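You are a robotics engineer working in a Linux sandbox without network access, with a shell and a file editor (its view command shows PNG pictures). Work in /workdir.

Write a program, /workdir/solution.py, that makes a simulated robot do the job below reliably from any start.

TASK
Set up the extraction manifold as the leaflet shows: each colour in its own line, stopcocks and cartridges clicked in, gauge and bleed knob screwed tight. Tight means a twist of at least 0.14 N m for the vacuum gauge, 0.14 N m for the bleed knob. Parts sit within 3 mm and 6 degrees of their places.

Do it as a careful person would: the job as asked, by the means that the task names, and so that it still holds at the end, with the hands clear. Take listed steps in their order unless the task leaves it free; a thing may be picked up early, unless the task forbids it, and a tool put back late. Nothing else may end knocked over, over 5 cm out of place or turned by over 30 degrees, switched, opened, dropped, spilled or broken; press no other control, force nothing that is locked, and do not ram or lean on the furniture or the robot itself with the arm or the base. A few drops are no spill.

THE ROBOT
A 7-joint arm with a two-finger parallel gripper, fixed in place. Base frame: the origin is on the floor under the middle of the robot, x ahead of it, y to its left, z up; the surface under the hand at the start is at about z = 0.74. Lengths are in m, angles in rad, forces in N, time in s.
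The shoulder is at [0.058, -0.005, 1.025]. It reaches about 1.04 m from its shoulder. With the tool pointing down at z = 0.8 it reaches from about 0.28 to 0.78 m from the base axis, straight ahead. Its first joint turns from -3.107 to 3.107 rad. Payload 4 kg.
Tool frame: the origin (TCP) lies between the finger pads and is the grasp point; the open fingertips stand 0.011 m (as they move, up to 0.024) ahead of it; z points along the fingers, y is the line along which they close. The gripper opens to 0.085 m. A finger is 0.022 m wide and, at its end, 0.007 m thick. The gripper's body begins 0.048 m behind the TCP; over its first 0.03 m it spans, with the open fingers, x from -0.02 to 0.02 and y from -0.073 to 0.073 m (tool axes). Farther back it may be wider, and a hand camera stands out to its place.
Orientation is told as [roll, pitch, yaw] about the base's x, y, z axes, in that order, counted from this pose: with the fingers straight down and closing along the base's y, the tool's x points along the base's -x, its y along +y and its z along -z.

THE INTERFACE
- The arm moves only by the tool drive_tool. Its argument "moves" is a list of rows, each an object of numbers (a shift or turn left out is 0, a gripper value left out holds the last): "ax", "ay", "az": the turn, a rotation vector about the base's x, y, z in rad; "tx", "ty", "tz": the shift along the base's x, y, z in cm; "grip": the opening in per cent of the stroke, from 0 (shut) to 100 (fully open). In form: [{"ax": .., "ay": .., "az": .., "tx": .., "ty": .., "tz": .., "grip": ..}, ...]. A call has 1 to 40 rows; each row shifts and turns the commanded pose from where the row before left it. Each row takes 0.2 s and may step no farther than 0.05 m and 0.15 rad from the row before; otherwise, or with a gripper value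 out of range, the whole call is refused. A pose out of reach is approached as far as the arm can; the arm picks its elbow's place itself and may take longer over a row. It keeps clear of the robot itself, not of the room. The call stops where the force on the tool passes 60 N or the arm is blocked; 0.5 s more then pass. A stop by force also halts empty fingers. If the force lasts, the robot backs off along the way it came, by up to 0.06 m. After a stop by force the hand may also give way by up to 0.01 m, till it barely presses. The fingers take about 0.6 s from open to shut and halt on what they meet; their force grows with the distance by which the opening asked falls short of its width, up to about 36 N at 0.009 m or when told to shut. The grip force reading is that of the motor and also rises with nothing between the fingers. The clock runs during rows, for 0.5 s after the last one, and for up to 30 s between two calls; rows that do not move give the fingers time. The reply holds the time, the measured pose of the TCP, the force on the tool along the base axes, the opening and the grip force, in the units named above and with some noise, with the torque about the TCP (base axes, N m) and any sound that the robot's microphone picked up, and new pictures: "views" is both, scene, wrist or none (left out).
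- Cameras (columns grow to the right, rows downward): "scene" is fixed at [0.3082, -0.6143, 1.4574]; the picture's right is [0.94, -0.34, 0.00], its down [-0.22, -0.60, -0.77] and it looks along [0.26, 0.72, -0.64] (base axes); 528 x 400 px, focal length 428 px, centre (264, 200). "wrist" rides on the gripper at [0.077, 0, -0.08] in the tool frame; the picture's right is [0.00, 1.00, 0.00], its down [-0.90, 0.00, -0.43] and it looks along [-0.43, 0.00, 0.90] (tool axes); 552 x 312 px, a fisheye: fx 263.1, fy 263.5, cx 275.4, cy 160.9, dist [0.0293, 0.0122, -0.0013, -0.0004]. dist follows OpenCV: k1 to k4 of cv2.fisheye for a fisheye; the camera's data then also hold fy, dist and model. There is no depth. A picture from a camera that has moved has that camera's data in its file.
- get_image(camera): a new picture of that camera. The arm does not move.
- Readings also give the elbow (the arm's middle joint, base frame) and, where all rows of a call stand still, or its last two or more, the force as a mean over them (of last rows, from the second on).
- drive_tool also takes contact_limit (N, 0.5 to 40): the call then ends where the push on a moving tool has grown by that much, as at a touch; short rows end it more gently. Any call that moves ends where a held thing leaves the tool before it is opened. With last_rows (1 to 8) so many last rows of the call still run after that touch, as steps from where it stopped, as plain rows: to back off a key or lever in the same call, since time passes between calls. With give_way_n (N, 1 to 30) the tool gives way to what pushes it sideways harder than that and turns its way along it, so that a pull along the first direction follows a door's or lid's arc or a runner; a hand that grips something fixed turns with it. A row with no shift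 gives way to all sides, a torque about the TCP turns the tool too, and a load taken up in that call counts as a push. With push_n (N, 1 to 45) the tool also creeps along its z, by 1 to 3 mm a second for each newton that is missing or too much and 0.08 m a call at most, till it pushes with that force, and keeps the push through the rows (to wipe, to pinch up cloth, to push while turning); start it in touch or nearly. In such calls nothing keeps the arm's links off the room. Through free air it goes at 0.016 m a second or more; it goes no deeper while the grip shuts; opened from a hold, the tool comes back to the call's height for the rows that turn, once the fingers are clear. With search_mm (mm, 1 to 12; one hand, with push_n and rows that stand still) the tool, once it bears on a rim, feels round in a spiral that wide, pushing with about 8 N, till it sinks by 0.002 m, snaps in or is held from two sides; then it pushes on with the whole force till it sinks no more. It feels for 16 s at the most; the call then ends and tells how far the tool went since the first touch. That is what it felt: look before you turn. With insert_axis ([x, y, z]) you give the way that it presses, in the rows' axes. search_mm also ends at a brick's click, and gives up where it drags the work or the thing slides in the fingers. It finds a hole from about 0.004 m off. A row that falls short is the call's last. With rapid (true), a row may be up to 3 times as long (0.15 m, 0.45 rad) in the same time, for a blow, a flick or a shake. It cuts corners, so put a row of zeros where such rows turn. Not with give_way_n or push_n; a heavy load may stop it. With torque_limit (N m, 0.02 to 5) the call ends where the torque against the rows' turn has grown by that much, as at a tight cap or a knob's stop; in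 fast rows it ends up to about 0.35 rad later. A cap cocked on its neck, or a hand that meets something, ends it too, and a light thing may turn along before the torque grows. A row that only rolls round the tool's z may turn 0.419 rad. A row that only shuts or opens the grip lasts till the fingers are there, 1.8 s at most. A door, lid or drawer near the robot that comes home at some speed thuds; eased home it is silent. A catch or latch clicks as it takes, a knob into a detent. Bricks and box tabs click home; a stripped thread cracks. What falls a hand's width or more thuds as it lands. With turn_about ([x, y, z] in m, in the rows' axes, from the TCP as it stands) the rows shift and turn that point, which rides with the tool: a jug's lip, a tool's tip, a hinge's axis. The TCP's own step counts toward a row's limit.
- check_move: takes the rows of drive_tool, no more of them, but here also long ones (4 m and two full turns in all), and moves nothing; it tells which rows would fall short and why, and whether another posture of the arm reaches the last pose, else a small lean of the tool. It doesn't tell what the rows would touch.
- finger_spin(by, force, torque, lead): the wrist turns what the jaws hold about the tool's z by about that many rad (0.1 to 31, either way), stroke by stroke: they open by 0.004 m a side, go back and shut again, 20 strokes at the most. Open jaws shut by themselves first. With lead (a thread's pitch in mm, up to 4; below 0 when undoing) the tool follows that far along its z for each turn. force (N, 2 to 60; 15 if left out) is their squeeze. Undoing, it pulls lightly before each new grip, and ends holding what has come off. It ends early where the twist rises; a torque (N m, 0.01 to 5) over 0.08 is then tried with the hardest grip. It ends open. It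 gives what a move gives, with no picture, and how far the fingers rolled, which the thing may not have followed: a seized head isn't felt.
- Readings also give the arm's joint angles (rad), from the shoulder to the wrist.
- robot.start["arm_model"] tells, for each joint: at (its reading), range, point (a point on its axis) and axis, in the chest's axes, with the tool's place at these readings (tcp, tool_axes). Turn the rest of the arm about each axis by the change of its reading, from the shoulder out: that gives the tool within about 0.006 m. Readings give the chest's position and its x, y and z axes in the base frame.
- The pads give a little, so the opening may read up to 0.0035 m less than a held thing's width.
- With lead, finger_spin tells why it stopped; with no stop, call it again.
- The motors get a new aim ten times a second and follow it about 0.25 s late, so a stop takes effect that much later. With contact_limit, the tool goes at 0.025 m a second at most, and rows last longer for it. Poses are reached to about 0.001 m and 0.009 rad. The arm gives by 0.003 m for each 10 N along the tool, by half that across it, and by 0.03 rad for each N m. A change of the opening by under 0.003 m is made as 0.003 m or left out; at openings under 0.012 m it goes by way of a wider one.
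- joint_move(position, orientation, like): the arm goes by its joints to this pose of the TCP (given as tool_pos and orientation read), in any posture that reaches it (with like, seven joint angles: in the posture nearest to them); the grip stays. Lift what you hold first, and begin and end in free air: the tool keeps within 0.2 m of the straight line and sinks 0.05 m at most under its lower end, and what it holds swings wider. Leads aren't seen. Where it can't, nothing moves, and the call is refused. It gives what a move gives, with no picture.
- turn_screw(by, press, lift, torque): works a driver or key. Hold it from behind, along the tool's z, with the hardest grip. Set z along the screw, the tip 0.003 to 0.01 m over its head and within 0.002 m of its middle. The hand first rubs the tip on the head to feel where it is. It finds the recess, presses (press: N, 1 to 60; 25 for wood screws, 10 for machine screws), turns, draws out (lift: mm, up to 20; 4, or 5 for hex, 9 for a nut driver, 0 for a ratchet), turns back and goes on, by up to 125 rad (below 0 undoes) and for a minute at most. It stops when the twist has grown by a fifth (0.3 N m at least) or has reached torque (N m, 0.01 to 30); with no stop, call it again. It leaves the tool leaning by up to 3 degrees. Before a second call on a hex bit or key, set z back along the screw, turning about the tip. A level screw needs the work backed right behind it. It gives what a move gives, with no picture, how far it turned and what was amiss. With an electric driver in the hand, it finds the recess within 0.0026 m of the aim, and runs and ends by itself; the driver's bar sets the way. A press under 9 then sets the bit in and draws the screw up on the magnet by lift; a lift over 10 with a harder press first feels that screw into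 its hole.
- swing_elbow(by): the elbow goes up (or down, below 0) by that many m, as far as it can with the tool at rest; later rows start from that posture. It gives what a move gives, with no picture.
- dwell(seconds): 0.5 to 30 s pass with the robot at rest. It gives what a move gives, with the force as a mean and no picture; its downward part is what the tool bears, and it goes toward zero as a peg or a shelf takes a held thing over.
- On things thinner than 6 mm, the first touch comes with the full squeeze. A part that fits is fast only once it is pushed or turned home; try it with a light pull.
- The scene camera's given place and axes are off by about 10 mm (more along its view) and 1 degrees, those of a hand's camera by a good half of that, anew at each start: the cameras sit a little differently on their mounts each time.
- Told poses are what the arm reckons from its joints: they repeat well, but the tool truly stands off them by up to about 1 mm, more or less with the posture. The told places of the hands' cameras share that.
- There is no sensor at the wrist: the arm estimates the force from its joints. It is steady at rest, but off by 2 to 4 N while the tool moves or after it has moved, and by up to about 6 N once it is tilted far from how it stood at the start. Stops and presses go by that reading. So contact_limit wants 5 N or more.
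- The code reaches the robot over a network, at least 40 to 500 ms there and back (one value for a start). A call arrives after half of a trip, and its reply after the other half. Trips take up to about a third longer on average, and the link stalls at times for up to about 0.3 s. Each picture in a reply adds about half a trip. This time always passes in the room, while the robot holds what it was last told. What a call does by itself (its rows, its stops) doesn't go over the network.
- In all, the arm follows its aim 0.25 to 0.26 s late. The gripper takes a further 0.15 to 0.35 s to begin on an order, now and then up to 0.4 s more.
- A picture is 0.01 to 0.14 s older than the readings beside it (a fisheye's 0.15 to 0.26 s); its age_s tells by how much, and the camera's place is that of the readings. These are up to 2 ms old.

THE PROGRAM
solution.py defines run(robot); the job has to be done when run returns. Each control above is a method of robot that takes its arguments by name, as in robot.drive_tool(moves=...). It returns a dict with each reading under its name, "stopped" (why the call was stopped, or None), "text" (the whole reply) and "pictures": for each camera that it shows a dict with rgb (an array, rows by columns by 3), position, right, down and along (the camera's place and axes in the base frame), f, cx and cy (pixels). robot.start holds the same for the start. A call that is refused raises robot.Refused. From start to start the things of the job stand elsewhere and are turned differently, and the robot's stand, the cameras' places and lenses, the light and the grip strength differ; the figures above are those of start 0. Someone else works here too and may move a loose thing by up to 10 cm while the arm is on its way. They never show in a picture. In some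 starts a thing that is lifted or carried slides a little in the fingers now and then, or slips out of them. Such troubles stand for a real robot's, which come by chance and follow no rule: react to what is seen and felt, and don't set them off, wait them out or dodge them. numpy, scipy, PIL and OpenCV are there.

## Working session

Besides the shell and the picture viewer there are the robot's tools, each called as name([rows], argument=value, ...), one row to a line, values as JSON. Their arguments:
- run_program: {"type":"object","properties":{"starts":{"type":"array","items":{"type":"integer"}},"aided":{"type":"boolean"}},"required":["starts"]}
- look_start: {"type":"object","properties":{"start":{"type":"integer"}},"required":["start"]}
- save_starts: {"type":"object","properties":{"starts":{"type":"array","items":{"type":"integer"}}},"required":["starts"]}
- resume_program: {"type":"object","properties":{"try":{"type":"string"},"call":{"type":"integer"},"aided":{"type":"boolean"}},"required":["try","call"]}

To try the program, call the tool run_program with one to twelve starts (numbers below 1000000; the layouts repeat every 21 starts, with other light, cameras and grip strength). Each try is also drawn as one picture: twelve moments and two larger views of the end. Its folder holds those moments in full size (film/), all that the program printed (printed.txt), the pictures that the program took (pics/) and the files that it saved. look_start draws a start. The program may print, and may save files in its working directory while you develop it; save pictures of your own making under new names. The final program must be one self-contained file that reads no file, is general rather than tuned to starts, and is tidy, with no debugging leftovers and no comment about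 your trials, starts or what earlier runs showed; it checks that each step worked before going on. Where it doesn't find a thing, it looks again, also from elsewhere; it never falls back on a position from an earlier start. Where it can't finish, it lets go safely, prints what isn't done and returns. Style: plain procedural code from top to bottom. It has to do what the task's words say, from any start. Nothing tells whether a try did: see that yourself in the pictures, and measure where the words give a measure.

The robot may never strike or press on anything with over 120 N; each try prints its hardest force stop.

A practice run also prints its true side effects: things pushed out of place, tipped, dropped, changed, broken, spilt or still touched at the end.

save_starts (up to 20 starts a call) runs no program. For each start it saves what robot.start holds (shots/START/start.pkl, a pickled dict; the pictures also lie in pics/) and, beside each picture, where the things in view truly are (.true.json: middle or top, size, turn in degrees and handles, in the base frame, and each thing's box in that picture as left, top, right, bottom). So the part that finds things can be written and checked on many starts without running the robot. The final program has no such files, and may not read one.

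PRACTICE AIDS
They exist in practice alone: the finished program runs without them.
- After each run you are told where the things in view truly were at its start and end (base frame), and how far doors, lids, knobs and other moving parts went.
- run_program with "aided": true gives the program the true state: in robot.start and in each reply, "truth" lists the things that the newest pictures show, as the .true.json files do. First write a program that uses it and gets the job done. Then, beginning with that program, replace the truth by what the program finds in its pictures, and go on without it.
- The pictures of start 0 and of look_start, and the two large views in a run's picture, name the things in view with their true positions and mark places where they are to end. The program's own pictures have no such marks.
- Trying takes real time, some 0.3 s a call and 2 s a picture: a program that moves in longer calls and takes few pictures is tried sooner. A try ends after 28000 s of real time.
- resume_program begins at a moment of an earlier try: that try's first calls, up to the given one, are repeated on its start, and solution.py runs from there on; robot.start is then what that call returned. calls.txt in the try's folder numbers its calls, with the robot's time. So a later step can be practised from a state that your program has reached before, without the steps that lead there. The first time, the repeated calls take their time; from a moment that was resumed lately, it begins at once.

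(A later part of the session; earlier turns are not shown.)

```bash
cd /workdir && python3 lg.py 027_start19 600 900 | cut -c1-140 | grep -vE "confirm|grip " | head -120
```

```text
606 recheck #169 lid 0.69 d -0.2,-0.1,-0.1 r -0.0,0.0,0.2 T:0.2,-1.4,0.4 -0.0deg
606 handle #170 stopcock3 1.00 d 0.0,0.0,0.0 r 0.0,0.0,0.8 T:none
613 HEARD ['heard: snap']
613 push [0.611, -0.0059, 0.9111] [-0.5, -0.8, 1.7] 0.011  stopped in row 18: the force on the tool changed by as much
615 STEP cartridge0
624 recheck #173 cartridge0 0.57 d -0.2,0.6,0.3 r 0.0,-0.0,0.0 T:0.7,0.4,0.7
628 grasp cartridge0 gap 0.0156 force 35.500 off [-0.17 -0.29  0.87]
632 recheck #174 lid 0.77 d 0.2,-0.1,0.1 r 0.0,-0.0,0.1 T:0.4,-1.5,0.6 0.0deg
632 hold #175 cartridge0 0.56 d -2.4,-0.9,1.5 r -0.3,2.0,-0.0 T:0.7,-1.7,0.3
634 recheck #176 lid 0.77 d -0.0,0.0,0.1 r -0.0,-0.0,-0.0 T:0.4,-1.5,0.6 0.0deg
634 hold #177 cartridge0 0.66 d -0.3,0.1,0.3 r -0.2,1.0,0.0 T:0.5,-1.3,1.4 tilt2
636 seat cartridge0 left 7.6 F [1.1, -0.6, 1.0] touch
637 HEARD ['heard: snap']
637 push [0.6159, 0.1382, 0.9636] [-0.1, -1.8, 29.3] 0.016
639 STEP cartridge1
648 recheck #180 cartridge1 0.73 d -0.0,0.6,0.1 r -0.0,0.0,-0.0 T:1.4,0.9,0.5
652 grasp cartridge1 gap 0.0156 force 35.300 off [0.28 0.16 0.28]
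657 recheck #181 lid 0.73 d -0.1,0.1,0.2 r -0.0,-0.0,0.0 T:1.3,-1.3,0.7 0.1deg
657 hold #182 cartridge1 0.50 d -0.9,-1.9,-1.0 r -1.2,0.8,-0.0 T:0.6,-1.1,-0.9 tilt2
659 recheck #183 lid 0.82 d 0.1,0.1,-0.1 r 0.0,-0.0,-0.0 T:1.4,-1.2,0.4 0.0deg
659 hold #184 cartridge1 0.58 d -0.4,-0.4,-0.1 r -0.7,0.5,0.0 T:0.9,-1.5,-0.7 tilt1
661 seat cartridge1 left 5.1 F [0.9, -1.2, 2.0] touch
662 HEARD ['heard: snap']
662 push [0.6147, 0.1004, 0.9642] [-1.1, -1.0, 3.1] 0.016  stopped in row 21: the force on the tool changed by as much
664 STEP cartridge2
673 recheck #187 cartridge2 0.70 d 0.0,-0.4,0.3 r -0.0,-0.0,-0.0 T:none
677 grasp cartridge2 gap 0.0161 force 36.200 off [-0.05  0.3   0.2 ]
682 recheck #188 lid 0.86 d -0.1,-0.0,-0.0 r -0.0,-0.0,0.1 T:0.3,-1.3,0.5 0.1deg
682 hold #189 cartridge2 0.58 d 0.1,-0.4,1.3 r -0.1,0.8,-0.0 T:none
684 recheck #190 lid 0.83 d -0.2,-0.2,-0.1 r 0.0,-0.0,0.0 T:0.1,-1.4,0.4 0.1deg
684 hold #191 cartridge2 0.57 d -0.0,-0.4,0.3 r -0.0,0.2,0.0 T:none
686 seat cartridge2 left 7.7 F [0.2, -2.2, 2.0] touch
687 HEARD ['heard: snap']
687 push [0.6134, 0.0347, 0.9634] [0.8, -2.1, 31.2] 0.016
689 STEP cartridge3
698 recheck #194 cartridge3 0.64 d 0.4,0.0,0.3 r 0.0,-0.0,-0.0 T:none
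702 grasp cartridge3 gap 0.0156 force 36.100 off [-0.14  0.19  0.07]
707 recheck #195 lid 0.80 d 0.2,0.1,-0.1 r -0.0,-0.0,-0.1 T:1.3,-1.3,0.4 0.1deg
707 hold #196 cartridge3 0.38 d -2.8,-4.0,-7.0 r -0.5,0.4,0.0 T:none
709 recheck #197 lid 0.75 d 0.2,0.0,-0.1 r 0.0,-0.0,-0.0 T:1.6,-1.2,0.4 0.0deg
709 hold #198 cartridge3 0.55 d 0.0,-0.5,-1.2 r 0.2,-0.1,-0.0 T:none
711 seat cartridge3 left -0.7 F [0.1, -1.1, 1.0] touch
712 push [0.6151, -0.0024, 0.9731] [0.2, -1.3, 1.3] 0.016  stopped in row 17: the force on the tool changed by as much
715 recheck #199 lid 0.80 d 0.0,-0.2,0.0 r -0.0,0.0,-0.0 T:1.6,-1.5,0.5 0.0deg
715 hold #200 cartridge3 0.61 d -0.9,-0.5,-0.2 r -0.4,0.3,0.0 T:none
717 seat cartridge3 left -1.2 F [0.8, -2.0, 1.2] touch
718 push [0.6178, 0.0004, 0.9695] [0.2, -2.0, 2.9] 0.016  stopped in row 19: the force on the tool changed by as much
721 recheck #201 lid 0.80 d -0.2,0.1,-0.2 r 0.0,-0.0,0.0 T:0.4,-1.4,0.3 0.0deg
721 hold #202 cartridge3 0.27 d -0.6,-0.4,5.2 r -0.1,0.0,0.0 T:none
723 seat cartridge3 left -0.3 F [0.7, -2.0, 3.3] touch
724 push [0.6178, 0.0033, 0.9613] [-2.0, 2.5, 32.2] 0.016
727 recheck #203 lid 0.18 d -0.8,-4.7,-0.0 r 0.0,-0.0,0.3 T:0.6,0.9,-15.5 0.3deg tilt8
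727 hold #204 cartridge3 0.30 d -0.4,-0.8,-0.0 r -0.0,0.0,0.0 T:none
729 seat cartridge3 left 0.2 F [0.3, -2.0, -1.2] touch
730 HEARD ['heard: snap']
730 push [0.6154, -0.0014, 0.9664] [-0.7, -0.3, 0.8] 0.016  stopped in row 19: the force on the tool changed by as much
732 STEP cup0
740 recheck #207 cup0 0.71 d -0.5,-0.0,0.1 r -0.0,-0.0,0.0 T:0.7,-1.2,-0.1 tilt2
744 grasp cup0 gap 0.0293 force 28.000 off [-0.13 -0.63 -0.11]
748 recheck #208 lid 0.65 d -1.8,-3.8,0.9 r 0.0,-0.0,-0.3 T:0.7,-1.2,-2.6 -0.2deg tilt2
748 hold #209 cup0 0.45 d -0.8,-0.1,-0.9 r -0.1,0.5,0.0 T:-0.3,-1.2,-0.7 tilt1
750 recheck #210 lid 0.65 d -0.4,-0.3,0.4 r 0.0,-0.0,-0.1 T:0.3,-1.5,-3.1 -0.4deg tilt2
750 hold #211 cup0 0.51 d 0.5,0.1,0.3 r 0.1,-0.3,-0.0 T:-0.0,-0.8,-0.2 tilt1
752 seat cup0 left 15.1 F [0.7, -0.5, 1.3] touch
755 recheck #212 lid 0.64 d 0.3,-0.3,0.4 r -0.0,-0.0,-0.0 T:0.5,-1.8,-3.1 -0.4deg tilt2
755 hold #213 cup0 0.47 d 1.0,-0.0,3.2 r 0.3,-1.1,0.0 T:1.0,-0.6,-0.5
757 seat cup0 left 15.1 F [0.9, -1.6, 1.0] touch
760 recheck #214 lid 0.64 d -0.3,0.1,0.3 r 0.0,-0.0,-0.0 T:0.3,-1.7,-3.2 -0.5deg tilt2
760 hold #215 cup0 0.51 d -0.4,-0.3,-0.1 r -0.0,0.0,0.0 T:0.8,-1.0,-0.6 tilt1
762 seat cup0 left 0.8 F [0.5, -1.0, 1.5] touch
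766 recheck #216 lid 0.64 d 0.2,0.1,0.6 r -0.0,-0.0,-0.1 T:0.5,-1.6,-2.9 -0.5deg tilt2
766 sits #217 cup0 0.56 d 0.6,0.5,-0.2 r -0.1,-0.1,0.0 T:0.0,-0.9,-1.3 tilt1
766 STEP cup1
774 recheck #220 cup1 0.74 d -0.1,-0.1,-0.1 r 0.0,0.0,-0.0 T:0.1,-1.2,-0.1
778 grasp cup1 gap 0.0288 force 31.300 off [0.41 0.23 0.82]
783 recheck #221 lid 0.67 d 0.3,-0.5,0.6 r 0.0,-0.0,-0.0 T:0.7,-2.0,-2.9 -0.6deg tilt2
783 hold #222 cup1 0.54 d 0.6,-0.6,-0.4 r 0.2,-0.1,0.0 T:0.9,-0.8,-0.4
785 recheck #223 lid 0.75 d -0.3,0.4,0.4 r 0.0,0.0,-0.1 T:0.4,-1.7,-3.1 -0.7deg tilt2
785 hold #224 cup1 0.61 d -0.1,0.6,-0.4 r 0.1,-0.0,-0.0 T:0.8,-0.4,-0.7
787 seat cup1 left 16.2 F [1.3, -1.7, 1.2] touch
790 recheck #225 lid 0.68 d 0.4,0.1,0.5 r 0.0,0.0,0.0 T:0.8,-1.5,-3.0 -0.6deg tilt2
790 hold #226 cup1 0.57 d 0.0,-0.4,-0.2 r -0.2,0.1,0.0 T:0.7,-1.3,-0.8 tilt1
792 seat cup1 left 15.8 F [0.4, -1.9, 1.4] touch
795 recheck #227 lid 0.72 d -0.1,-0.2,0.4 r 0.0,-0.0,0.0 T:0.8,-1.7,-3.1 -0.6deg tilt2
795 hold #228 cup1 0.60 d 0.0,0.3,0.0 r 0.3,-0.1,0.0 T:1.2,-1.1,-0.9 tilt1
797 seat cup1 left 1.6 F [1.0, -2.0, 1.7] touch
801 recheck #229 lid 0.69 d -0.6,0.3,0.5 r 0.0,-0.0,-0.1 T:0.2,-1.4,-3.0 -0.7deg tilt2
801 sits #230 cup1 0.55 d -0.2,1.6,0.6 r -0.0,-0.0,-0.0 T:-0.1,-0.7,-2.4 tilt1
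801 STEP cup2
809 recheck #233 cup2 0.73 d -0.2,-0.2,0.0 r 0.0,0.0,-0.0 T:0.2,-1.5,0.0
813 grasp cup2 gap 0.0283 force 27.500 off [-0.04 -0.49  0.32]
817 recheck #234 lid 0.73 d 0.0,0.4,0.3 r -0.0,-0.0,0.0 T:0.2,-1.1,-3.2 -0.7deg tilt2
817 hold #235 cup2 0.45 d -1.4,-0.1,-1.9 r 0.0,0.2,0.0 T:-0.8,-1.1,-1.5 tilt1
819 recheck #236 lid 0.73 d -0.2,0.1,0.3 r 0.0,0.0,-0.0 T:-0.0,-0.9,-3.2 -0.7deg tilt2
819 hold #237 cup2 0.52 d 0.5,0.1,0.6 r -0.0,-0.5,0.0 T:-0.8,-1.1,-1.2
821 seat cup2 left 17.5 F [0.7, -1.2, 0.7] touch
824 recheck #238 lid 0.70 d -0.2,-0.1,0.3 r 0.0,-0.0,-0.0 T:-0.2,-1.0,-3.2 -0.7deg tilt2
824 hold #239 cup2 0.51 d 0.4,-0.2,-0.1 r -0.0,-0.3,0.0 T:-0.7,-0.7,-1.2
826 seat cup2 left 3.7 F [0.7, -1.7, 2.5] touch
830 recheck #240 lid 0.74 d 0.6,0.1,0.2 r 0.0,-0.0,0.0 T:0.3,-0.9,-3.3 -0.7deg tilt2
830 sits #241 cup2 0.50 d 0.1,0.4,2.5 r 0.0,-0.1,0.0 T:-0.5,-1.4,-2.4
830 STEP cup3
838 recheck #244 cup3 0.75 d -0.0,0.1,-0.0 r 0.0,0.0,0.0 T:-0.3,-1.1,-0.0
842 grasp cup3 gap 0.0283 force 27.400 off [-0.24 -0.51  0.52]
847 recheck #245 lid 0.32 d 0.3,0.5,1.2 r 0.0,-0.0,0.1 T:0.7,-0.5,-2.3 -0.6deg tilt2
847 hold #246 cup3 0.47 d 0.4,-0.4,-0.5 r -0.5,-0.1,0.0 T:0.5,-0.9,-0.0 tilt1
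849 recheck #247 lid 0.35 d -0.0,0.2,1.4 r -0.0,0.0,0.1 T:0.3,-0.7,-2.1 -0.6deg tilt2
849 hold #248 cup3 0.53 d 0.3,-1.5,1.0 r -1.2,-0.3,-0.0 T:1.1,-2.0,0.1 tilt1
851 seat cup3 left 21.1 F [0.7, -0.7, 1.5] touch
854 recheck #249 lid 0.46 d 0.2,0.7,1.2 r 0.0,-0.0,0.2 T:0.5,-0.2,-2.3 -0.5deg tilt2
854 hold #250 cup3 0.51 d 0.2,-1.0,0.3 r -0.6,-0.1,0.0 T:0.6,-2.9,1.5 tilt1
856 seat cup3 left 21.1 F [-0.6, -1.2, 1.5] touch
859 recheck #251 lid 0.41 d -0.1,0.5,1.2 r -0.0,0.0,0.1 T:0.4,0.3,-2.3 -0.4deg tilt2
859 hold #252 cup3 0.54 d -0.1,0.4,-0.0 r 0.0,0.0,-0.0 T:1.1,-2.6,0.8 tilt2
861 seat cup3 left 7.1 F [0.4, -1.0, 1.7] touch
864 recheck #253 lid 0.54 d -0.1,0.3,0.7 r 0.0,0.0,0.0 T:0.2,0.6,-2.8 -0.4deg tilt2
864 hold #254 cup3 0.54 d -0.0,-0.1,-0.2 r -0.3,-0.1,0.0 T:0.8,-2.6,1.0 tilt2
866 seat cup3 left 7.2 F [0.7, -1.0, 1.8] touch
869 recheck #255 lid 0.57 d 0.0,0.1,0.5 r -0.0,-0.0,0.0 T:0.2,0.7,-3.0 -0.3deg tilt2
869 hold #256 cup3 0.52 d 0.2,-0.5,0.7 r -0.3,-0.1,0.0 T:0.9,-3.4,1.2 tilt2
```

```bash
cd /workdir && for k in cartridge stopcock cup tube gauge bleed; do echo $k; for d in runs/025_start3 runs/027_start*; do grep -E "seat $k" $d/log.txt | sed -E 's/.*seat [a-z ]*([0-9]?) left ([-0-9.]*).*/\1:\2/' | tr '\n' ' '; echo -n "| "; done; echo; done; grep -hE "hold #[0-9]* cartridge|push .* 0.01[56]" runs/027_start{0,6,18}/log.txt | cut -d']' -f2- | cut -c1-100
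```

```text
cartridge
0:7.0 1:8.8 2:7.5 3:7.1 | 0:6.7 1:7.1 2:7.1 3:6.5 | | | 0:8.1 1:6.9 2:7.2 3:8.0 | 0:7.6 1:5.1 2:7.7 3:-0.7 3:-1.2 3:-0.3 3:0.2 | | 0:7.3 1:7.2 2:10.1 3:8.4 | | 
stopcock
0:-0.2 1:0.3 2:0.1 3:0.5 | 0:6.1 0:6.1 0:7.0 0:5.1 0:5.9 0:4.6 0:6.1 0:5.5 0:6.8 0:-2.0 1:-1.0 2:1.0 3:0.5 | 0:0.2 1:0.4 | | 0:0.4 1:-0.6 2:-0.5 3:-0.6 | 0:0.2 1:6.3 1:6.0 1:8.0 1:6.4 1:7.5 1:7.1 1:5.3 1:0.0 2:-0.4 3:-0.1 | 0:-0.5 | 0:-0.4 1:-0.3 2:-0.4 3:0.2 | | 
cup
0:-0.7 1:-0.5 2:-0.3 3:-0.1 | 0:-0.9 1:-1.1 2:-1.4 3:-0.4 | | | 0:-0.2 1:-0.3 2:-0.2 3:-0.6 | 0:15.1 0:15.1 0:0.8 1:16.2 1:15.8 1:1.6 2:17.5 2:3.7 3:21.1 3:21.1 3:7.1 3:7.2 3:7.8 3:8.0 3:20.1 3:19.9 3:5.8 3:5.7 3:6.2 3:5.5 3:5.6 3:6.0 | | 0:-1.3 1:-1.2 2:-0.6 3:-1.0 | | 
tube
0:-0.8 1:-0.4 2:0.2 3:-0.7 | 0:-0.5 1:0.1 2:-0.9 3:-1.9 | 0:0.1 1:1.5 2:0.3 3:-0.6 | 0:-0.6 1:0.8 2:-0.2 3:0.1 | 0:0.7 1:-0.6 2:1.0 3:0.5 | 0:-0.6 1:-0.9 2:-0.3 3:-0.4 | 0:-0.5 1:-0.4 2:-1.2 3:-1.1 | 0:-0.5 1:0.2 2:-1.5 3:-1.5 | 0:-0.0 1:2.0 2:0.1 3:-1.1 | 
gauge
:1.0 | :1.2 | :1.5 | | :2.6 | :1.2 | :1.0 | :0.9 | | 
bleed
:-1.0 | :-0.2 | :-0.9 | | :-0.5 | :-1.7 | :-1.3 | :-0.8 | :-0.8 | 
   hold #195 cartridge0 0.57 d 0.4,-0.3,-0.1 r -0.1,0.8,0.0 T:-0.8,-0.8,-0.2 tilt2
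   hold #197 cartridge0 0.52 d 0.9,-0.2,1.3 r 0.0,-0.2,-0.0 T:-0.8,-1.2,1.5 tilt3
   push [0.5567, 0.081, 0.9613] [2.0, -1.5, 32.7] 0.015  
   hold #202 cartridge1 0.50 d 0.1,-2.2,0.7 r -2.2,1.5,0.0 T:0.5,-0.4,1.3
   hold #204 cartridge1 0.57 d -0.1,-0.1,0.4 r -0.3,0.2,0.0 T:-0.1,-0.6,1.8 tilt4
   push [0.5696, 0.1186, 0.9647] [0.3, -1.8, 3.7] 0.015  stopped in row 21: the force on the tool ch
   hold #209 cartridge2 0.50 d -1.0,-1.3,-2.8 r -0.6,1.3,0.0 T:none
   hold #211 cartridge2 0.36 d 1.4,0.3,3.1 r -0.2,0.5,0.0 T:none
   push [0.5896, 0.1766, 0.9642] [1.1, -3.1, 32.6] 0.015  
   push [0.607, 0.216, 0.9644] [-1.9, -2.2, 32.4] 0.015  
   hold #169 cartridge0 0.69 d 0.5,-0.5,3.4 r -0.5,1.0,0.0 T:1.3,-0.1,1.7 tilt2
   hold #171 cartridge0 0.72 d -0.3,0.1,-0.0 r -0.1,0.2,-0.0 T:2.0,-0.1,1.7 tilt3
   push [0.4686, 0.2159, 0.961] [-1.2, -0.1, 3.0] 0.015  stopped in row 20: the force on the tool ch
   hold #176 cartridge1 0.46 d -1.4,0.0,1.6 r 0.1,1.2,-0.0 T:1.9,-0.8,1.9 tilt1
   hold #178 cartridge1 0.52 d 0.3,-0.2,0.1 r -0.0,-0.0,-0.0 T:1.8,-0.5,2.1 tilt1
   push [0.5079, 0.2094, 0.9631] [-0.2, 0.7, 1.0] 0.016  stopped in row 21: the force on the tool ch
   hold #183 cartridge2 0.28 d 1.2,1.0,3.8 r -0.1,0.2,0.0 T:none
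   push [0.5677, 0.1945, 0.9621] [-3.8, 0.9, 34.2] 0.015  
   hold #189 cartridge3 0.42 d -0.1,-0.0,1.4 r 0.3,0.9,0.0 T:none
   hold #191 cartridge3 0.47 d 0.7,-0.3,0.8 r -0.1,-0.3,0.0 T:none
   push [0.6074, 0.1898, 0.9643] [-2.2, 0.0, 31.3] 0.016  
   push [0.6703, 0.0166, 0.9108] [0.3, 2.7, 1.7] 0.011  stopped in row 20: the force on the tool cha
   hold #158 cartridge0 0.53 d 0.9,-0.8,1.7 r -0.0,0.9,-0.0 T:0.7,-0.7,1.8
   hold #160 cartridge0 0.48 d -0.1,0.0,0.4 r -0.0,0.2,0.0 T:1.8,-0.5,2.2 tilt1
   push [0.6869, 0.0524, 0.9627] [-0.1, 1.1, 28.1] 0.016  
   hold #165 cartridge1 0.56 d -0.1,-0.6,-1.3 r -0.2,0.3,0.0 T:-0.2,-0.9,-1.4 tilt1
   hold #167 cartridge1 0.53 d 1.0,0.3,2.1 r -0.2,0.4,0.0 T:0.5,-0.1,1.7 tilt1
   push [0.6683, 0.0169, 0.9642] [-4.7, 2.1, 30.2] 0.016  
   hold #172 cartridge2 0.34 d -1.4,-1.0,1.1 r -0.1,1.6,0.0 T:none
   hold #174 cartridge2 0.40 d -0.0,0.0,0.7 r -0.0,0.3,0.0 T:none
   push [0.6431, -0.0396, 0.9626] [0.0, 0.1, 27.4] 0.016  
   hold #179 cartridge3 0.43 d 0.5,-0.6,1.9 r -0.5,0.7,0.0 T:none
   hold #181 cartridge3 0.56 d 0.1,0.2,0.3 r -0.2,0.2,0.0 T:none
   push [0.6223, -0.0756, 0.9623] [-3.5, 3.0, 29.6] 0.016  
```

```bash
cd /workdir && python3 vf.py 027_start19 175 177 196 198 200 202 204 191 size=300 margin=16
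```

```text
(no output)
```

View /workdir/v/m.png

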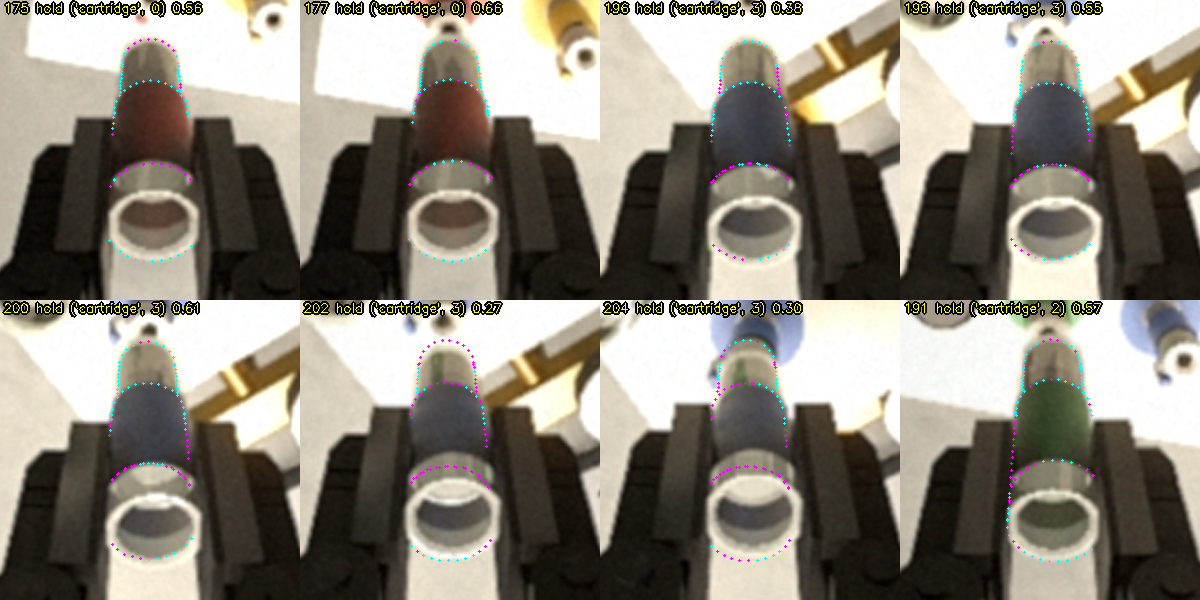

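```bash
cd /workdir && wc -l src/*.py && cat src/a_shapes.py
```

```text
  307 src/a_shapes.py
  148 src/b_vision.py
  221 src/c_search.py
  230 src/d_motion.py
  175 src/e_things.py
  530 src/f_job.py
   60 src/z_debug.py
 1671 total
"""Sets up the extraction manifold as its leaflet shows.

Every thing is described by a few cylinders and boxes. The same description serves to find
it in the hand camera's pictures (by fitting its edges) and to keep the hand clear of it.
Poses are 4 x 4 matrices; a part's origin is the middle of its foot, its z points up.
"""
import collections
import functools
import heapq
import itertools

import cv2
import numpy as np
from numpy.linalg import inv as inverse
from scipy.spatial.transform import Rotation

TABLE = 0.74
UP = np.array([0.0, 0.0, 1.0])

# What a surface looks like. Where two meet, the earlier one tells what edge to look for.
RED, YELLOW, GREEN, BLUE, BRASS, TINTED, DARK, BRIGHT, PALE, PLAIN, GLASS = range(11)
COLOURS = ("red", "yellow", "green", "blue")
HUES = ((0, 24), (46, 24), (130, 55), (220, 40), (42, 30))  # middle and half width, degrees
LINES = (-0.072, -0.032, 0.032, 0.072)              # along the chamber, in the colours' order
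STUDS = {"bleed knob": (0.1603, -0.036), "gauge": (0.1603, 0.032)}
SLOTS = (-0.069, -0.023, 0.023, 0.069)              # along the rack and the holder
ROWS = {"tube": 0.024, "cartridge": -0.024}         # across the rack
HEIGHT = {"tube": 0.080, "cartridge": 0.070, "stopcock": 0.035, "cup": 0.048, "gauge": 0.028, "bleed knob": 0.025}

# How wide a part is where it is held, how far over its foot the fingertips stand, what it goes into,
# how far over that thing's foot it comes to rest by its own weight, and how deep it has entered by then.
Part = collections.namedtuple("Part", "width level host height depth")
PARTS = {"carrier": Part(0.018, 0.066, "chamber", 0.011, 0.097),
         "tube": Part(0.0158, 0.064, "carrier", 0.006, 0.037),
         "lid": Part(0.022, 0.023, "chamber", 0.101, 0.007),
         "bleed knob": Part(0.0266, 0.012, "chamber", 0.0897, 0.001),
         "gauge": Part(0.0392, 0.013, "chamber", 0.085, 0.0055),
         "stopcock": Part(0.0117, 0.0265, "lid", 0.022, 0.005),
         "cartridge": Part(0.0158, 0.051, "lid", 0.049, 0.007),
         "cup": Part(0.0281, 0.028, "lid", 0.104, 0.014)}


class Stuck(Exception):
    """A step that can't be done."""


# ---------------------------------------------------------------- poses

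def pose(x=0.0, y=0.0, z=0.0, yaw=0.0, pitch=0.0):
    """A shift, then a turn about z, then a turn about the new y."""
    c, s, cp, sp = np.cos(yaw), np.sin(yaw), np.cos(pitch), np.sin(pitch)
    return np.array([[c * cp, -s, c * sp, x], [s * cp, c, s * sp, y], [-sp, 0, cp, z], [0, 0, 0, 1.0]])


def screw(step):
    """The pose of a shift (step[:3]) and a rotation vector (step[3:])."""
    T = pose(*step[:3])
    T[:3, :3] = cv2.Rodrigues(np.array(step[3:], float))[0]
    return T


def unscrew(T):
    return np.r_[T[:3, 3], Rotation.from_matrix(T[:3, :3]).as_rotvec()]


def apply(T, points):
    return np.asarray(points) @ T[:3, :3].T + T[:3, 3]


def raised(T, height):
    return pose(z=height) @ T


def yaw_of(T):
    """The turn about the vertical, told by the y axis, which leaning leaves level."""
    return np.arctan2(-T[0, 1], T[1, 1])


def wrap(angle):
    return (angle + np.pi) % (2 * np.pi) - np.pi


def apart(A, B):
    return np.linalg.norm(A[:3, 3] - B[:3, 3])


# ---------------------------------------------------------------- shapes

def cylinder(radius, z0, z1, look, x=0.0, y=0.0, frame=np.eye(4)):
    return frame @ pose(x, y, (z0 + z1) / 2), np.array([radius, radius, (z1 - z0) / 2]), True, look


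def disc(radius, z, look, x=0.0, y=0.0):
    return cylinder(radius, z - 0.0001, z + 0.0001, look, x, y)


def box(x0, x1, y0, y1, z0, z1, look, frame=np.eye(4)):
    low, high = np.array([x0, y0, z0]), np.array([x1, y1, z1])
    return frame @ pose(*(low + high) / 2), abs(high - low) / 2, False, look


def solids(pieces):
    """Pieces as arrays: their frames, half sizes, whether they are round, and looks."""
    return tuple(np.array(column) for column in zip(*pieces))


def placed(shape, T):
    return (T @ shape[0],) + shape[1:]


def joined(shapes):
    return tuple(np.concatenate(column) for column in zip(*shapes))


def picked(shape, which):
    return tuple(column[which] for column in shape)


@functools.lru_cache(None)
def shape_of(kind, colour=None):
    lines = list(enumerate(LINES))
    along_x, along_y = pose(pitch=np.pi / 2), pose(yaw=np.pi / 2, pitch=np.pi / 2)
    if kind == "chamber":
        pieces = [box(-.108, .108, s * .0365, s * .0445, 0, .108, GLASS) for s in (-1, 1)]
        pieces += [box(s * .100, s * .108, -.0445, .0445, 0, .108, GLASS) for s in (-1, 1)]
        pieces += [disc(.007, .0005, DARK, s * .0952, t * .0321) for s in (-1, 1) for t in (-1, 1)]
        pieces += [box(x - .014, x + .014, -.0447, -.0446, .0158, .0273, c) for c, x in lines]
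        pieces += [box(-.09, .09, -.0445, -.044, .013, .030, PLAIN)]
        pieces += [cylinder(.004, .0805, .0905, BRASS, *xy) for xy in STUDS.values()]
        pieces += [box(.150, .171, -.0495, .045, .0626, .0805, BRASS),
                   cylinder(.005, .108, .150, BRASS, frame=pose(z=.0715) @ along_x),
                   cylinder(.004, .045, .069, BRASS, frame=pose(.1603, 0, .0715) @ along_y),
                   cylinder(.005, 0, .0626, BRASS, .1603, 0)]
    elif kind == "carrier":
        pieces = [box(-.0985, .0985, -.0345, .0345, 0, .006, PLAIN), box(-.0985, .0985, -.018, .018, .006, .0422, PLAIN),
                  cylinder(.006, .0422, .068, PLAIN), cylinder(.009, .068, .086, PLAIN)]
        pieces += [disc(.0157, .0424, c, x) for c, x in lines] + [disc(.0103, .0425, PLAIN, x) for x in LINES]
    elif kind == "lid":
        pieces = [box(-.098, .098, -.0345, .0345, 0, .007, PLAIN), box(-.112, .112, -.048, .048, .007, .0181, PLAIN),
                  box(-.1115, .1115, -.0478, .0478, .0181, .0183, BRIGHT),
                  cylinder(.007, .0184, .025, DARK), cylinder(.011, .025, .040, DARK)]
        for c, x in lines:
            pieces += [disc(.0143, .0184, c, x), cylinder(.0062, .0185, .027, PALE, x), disc(.0022, .027, DARK, x)]
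    elif kind == "tube":
        pieces = [cylinder(.0075, 0, .0525, PLAIN), cylinder(.008, .0525, .0783, colour), cylinder(.0082, .0783, .080, BRIGHT),
                  disc(.0066, .080, PLAIN)]
    elif kind == "cartridge":
        pieces = [cylinder(.002, 0, .008, PALE), cylinder(.007, .008, .032, PALE),
                  cylinder(.008, .032, .0625, colour), cylinder(.0079, .0625, .070, PALE)]
    elif kind == "stopcock":
        pieces = [cylinder(.002, 0, .008, PALE), cylinder(.0068, .008, .0248, colour), cylinder(.006, .0248, .035, PALE),
                  cylinder(.003, -.0115, 0, PALE, frame=pose(z=.0165) @ along_y),
                  box(-.002, .002, -.014, -.0115, .0095, .0235, colour), disc(.0022, .035, PLAIN)]
    elif kind == "cup":
        pieces = [cylinder(.0042, 0, .015, PALE), cylinder(.009, .015, .019, PALE), cylinder(.014, .019, .0474, PALE),
                  disc(.015, .0475, BRIGHT), disc(.0126, .0476, PLAIN)]
    elif kind == "gauge":
        pieces = [cylinder(.010, 0, .0125, PLAIN), cylinder(.0195, .0123, .025, DARK), cylinder(.0199, .025, .0279, PALE),
                  disc(.0182, .028, BRIGHT), disc(.0019, .0283, DARK)]
    elif kind == "bleed knob":
        pieces = [cylinder(.010, 0, .0135, BRASS), cylinder(.0135, .0135, .0253, BRASS)]
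    elif kind == "holder":
        pieces = [box(-.089, .089, -.044, .044, 0, .0179, PLAIN)]
        pieces += [disc(r, .018, DARK, x, y) for x in SLOTS for y, r in ((-.024, .003), (.024, .0066))]
    elif kind == "rack":
        pieces = [box(-.089, .089, -.044, .044, 0, .034, PLAIN)]
    elif kind == "full rack":
        pieces = [box(-.089, .089, -.044, .044, 0, .034, PLAIN)]
        for x in SLOTS:
            pieces += [cylinder(.008, .0565, .0825, TINTED, x, ROWS["tube"]), disc(.0078, .0826, PLAIN, x, ROWS["tube"]),
                       cylinder(.008, .036, .0665, TINTED, x, ROWS["cartridge"]),
                       cylinder(.0079, .0665, .074, BRIGHT, x, ROWS["cartridge"])]
    elif kind == "leaflet":
        sheet = pose(z=.003, pitch=0.52)
        pieces = [box(0, .001, -.2115, .2115, 0, .297, BRIGHT, sheet), box(.002, .16, -.21, .21, 0, .002, PLAIN)]
        pieces += [cylinder(.0085, -.0002, 0, c, frame=sheet @ pose(0, -.081 - .586 * x, .0425) @ along_x) for c, x in lines]
    else:   # the neighbour's apparatus: two bottles in a tray, beside white cases
        pieces = [box(-.035, .032, -.097, .036, 0, .019, BLUE), box(-.166, -.054, -.11, .02, 0, .0495, PLAIN),
                  box(-.166, -.054, -.11, .02, .0495, .05, BRIGHT), box(-.166, .122, -.4, -.115, 0, .055, PLAIN)]
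        for colour, y in ((RED, 0), (BLUE, -.0615)):
            pieces += [cylinder(.028, .019, .122, PLAIN, 0, y), cylinder(.0135, .124, .141, colour, 0, y)]
    return solids(pieces)


def surface(frame, half, is_round, spacing):
    """Points all over a piece."""
    ticks = [np.linspace(-h, h, int(np.ceil(2 * h / spacing)) + 1) for h in half]
    points = np.stack(np.meshgrid(*ticks), -1).reshape(-1, 3)
    points = points[(abs(points) > half - 1e-9).any(1)]
    if is_round:
        points[:, :2] *= (abs(points[:, :2]).max(1) / (np.hypot(*points[:, :2].T) + 1e-12))[:, None]
    return apply(frame, points)


def distances(shape, points, most=0.04):
    """How far each point lies outside the shape, up to most."""
    frames, halves, rounds, _ = shape
    centres, extents = frames[:, :3, 3], np.einsum("pij,pj->pi", abs(frames[:, :3, :3]), halves) + most
    near = np.flatnonzero(((centres + extents > points.min(0)) & (centres - extents < points.max(0))).all(1))
    point, piece = np.nonzero((abs(points[:, None] - centres[near]) < extents[near]).all(2))
    piece = near[piece]
    local = np.einsum("ni,nij->nj", points[point] - centres[piece], frames[piece, :3, :3])
    out, radial = abs(local) - halves[piece], np.hypot(local[:, 0], local[:, 1]) - halves[piece, 0]
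    out[rounds[piece], 0], out[rounds[piece], 1] = radial[rounds[piece]], -1
    least = np.full(len(points), most)
    np.minimum.at(least, point, np.linalg.norm(np.maximum(out, 0), axis=1) + np.minimum(out.max(1), 0))
    return least


def cast(shape, eye, targets):
    """The piece that each ray from the eye meets first (-1: none), and where (1: at the target)."""
    frames, halves, rounds, _ = shape
    start = np.einsum("pi,pij->pj", eye - frames[:, :3, 3], frames[:, :3, :3])
    way = ((targets - eye) @ frames[:, :3, :3]) + 1e-12
    start, halves = start[:, None], halves[:, None]
    one, other = (-halves - start) / way, (halves - start) / way
    enter, leave = np.minimum(one, other).max(2), np.maximum(one, other).min(2)
    a, b = (way[..., :2] ** 2).sum(2), (way * start)[..., :2].sum(2)
    square = b * b - a * ((start[..., :2] ** 2).sum(2) - halves[..., 0] ** 2)
    root = np.sqrt(np.maximum(square, 0))
    enter[rounds] = np.maximum(enter, (-b - root) / a)[rounds]
    leave[rounds] = np.where(square > 0, np.minimum(leave, (root - b) / a), -1)[rounds]
    enter[(enter > leave) | (enter < 0)] = np.inf
    depth = enter.min(0)
    return np.where(np.isfinite(depth), enter.argmin(0), -1), depth


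def outlines(shape, eye):
    """Points along the pieces' edges as the eye sees them, with tangents and their piece.

    Glass has none, nor has a print that is seen edge on.
    """
    found = []
    for i, (frame, half, is_round, look) in enumerate(zip(*shape)):
        local_eye = apply(inverse(frame), eye)
        if look == GLASS or half.min() < 0.0003 and abs(local_eye[half.argmin()]) < 0.25 * np.linalg.norm(local_eye):
            continue
        spacing = 0.012 * np.linalg.norm(local_eye)
        levels = (half[2],) if half[2] < 0.0005 else (half[2], -half[2])
        strokes = []
        if is_round:
            count = int(np.clip(6.3 * half[0] / spacing, 8, 32))
            turn = np.arange(count) * 2 * np.pi / count
            c, s, zero = np.cos(turn), np.sin(turn), np.zeros(count)
            for z in levels:
                found.append((apply(frame, np.c_[half[0] * c, half[0] * s, zero + z]),
                              np.c_[-s, c, zero] @ frame[:3, :3].T, np.full(count, i)))
            spread = np.arccos(half[0] / max(half[0], np.hypot(*local_eye[:2])))
            for side in np.arctan2(local_eye[1], local_eye[0]) + np.array([-spread, spread]):
                strokes.append(((half[0] * np.cos(side), half[0] * np.sin(side), 0), 2))
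        else:
            for s in (-1, 1):
                strokes += [((0, s * half[1], z), 0) for z in levels] + [((s * half[0], 0, z), 1) for z in levels]
                strokes += [((s * half[0], t * half[1], 0), 2) for t in (-1, 1)]
        for middle, axis in strokes:
            count = int(min(2 * half[axis] / spacing, 14))
            if count:
                steps = ((np.arange(count) + 0.5) / count * 2 - 1)[:, None] * half[axis] * np.eye(3)[axis]
                found.append((apply(frame, middle + steps), np.tile(frame[:3, axis], (count, 1)), np.full(count, i)))
    return joined(found)


def edges(shape, eye):
    """The edges that show: points, a step across each, and the look that the step leaves."""
    points, tangents, owner = outlines(shape, eye)
    across = np.cross(tangents, points - eye)
    across *= 0.0003 / (np.linalg.norm(across, axis=1)[:, None] + 1e-12)
    opaque = np.flatnonzero(shape[3] != GLASS)
    piece, depth = cast(picked(shape, opaque), eye, np.r_[points - across, points + across])
    piece, depth = np.where(piece < 0, -1, opaque[piece]).reshape(2, -1), depth.reshape(2, -1)
    looks = np.where(piece < 0, PLAIN, shape[3][piece])
    own = piece == owner
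    shows = (own[0] != own[1]) & (np.where(own[0], depth[1], depth[0]) > 0.985) & (looks[0] != looks[1])
    across[looks[1] < looks[0]] *= -1
    return points[shows], across[shows], looks.min(0)[shows]


# ---------------------------------------------------------------- the hand

OPEN = 0.0853
CAMERA = np.array([0.077, 0.0, -0.08])
SIGHT = np.array([-0.432, 0.0, 0.902])


def fingertip(gap):
    """How far the fingertips stand ahead of the TCP."""
    return np.sqrt(0.0575 ** 2 - (0.037 - (OPEN - gap) / 2) ** 2) - 0.033


def fingers(gap):
    """The fingers in the tool's frame."""
    tip, pieces = fingertip(gap), []
    for width, thickness, front, back in ((.011, .008, 0, .018), (.011, .013, .018, .041),
                                          (.0175, .033, .041, .060), (.020, .052, .060, .080)):
        outer = min(gap / 2 + thickness, 0.075)
        pieces += [box(-width, width, side * gap / 2, side * outer, tip - back, tip - front, PLAIN) for side in (-1, 1)]
    return solids(pieces)


@functools.lru_cache(None)
def hand(gap):
    """Fingers, palm, camera and wrist in the tool's frame, as points with a margin each (x, y, z, margin)."""
    pieces = [(piece, 0.007 if i < 4 else 0.011) for i, piece in enumerate(zip(*fingers(gap)))]
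    pieces += [(box(-.02, .02, -.071, .071, -.1, -.05, PLAIN), 0.014), (box(.03, .10, -.04, .04, -.14, -.065, PLAIN), 0.016),
               (cylinder(.045, -.36, -.09, PLAIN), 0.024)]
    return np.concatenate([np.insert(surface(*piece[:3], spacing), 3, max(spacing - 0.009, 0) / 2, axis=1)
                           for piece, spacing in pieces])
```

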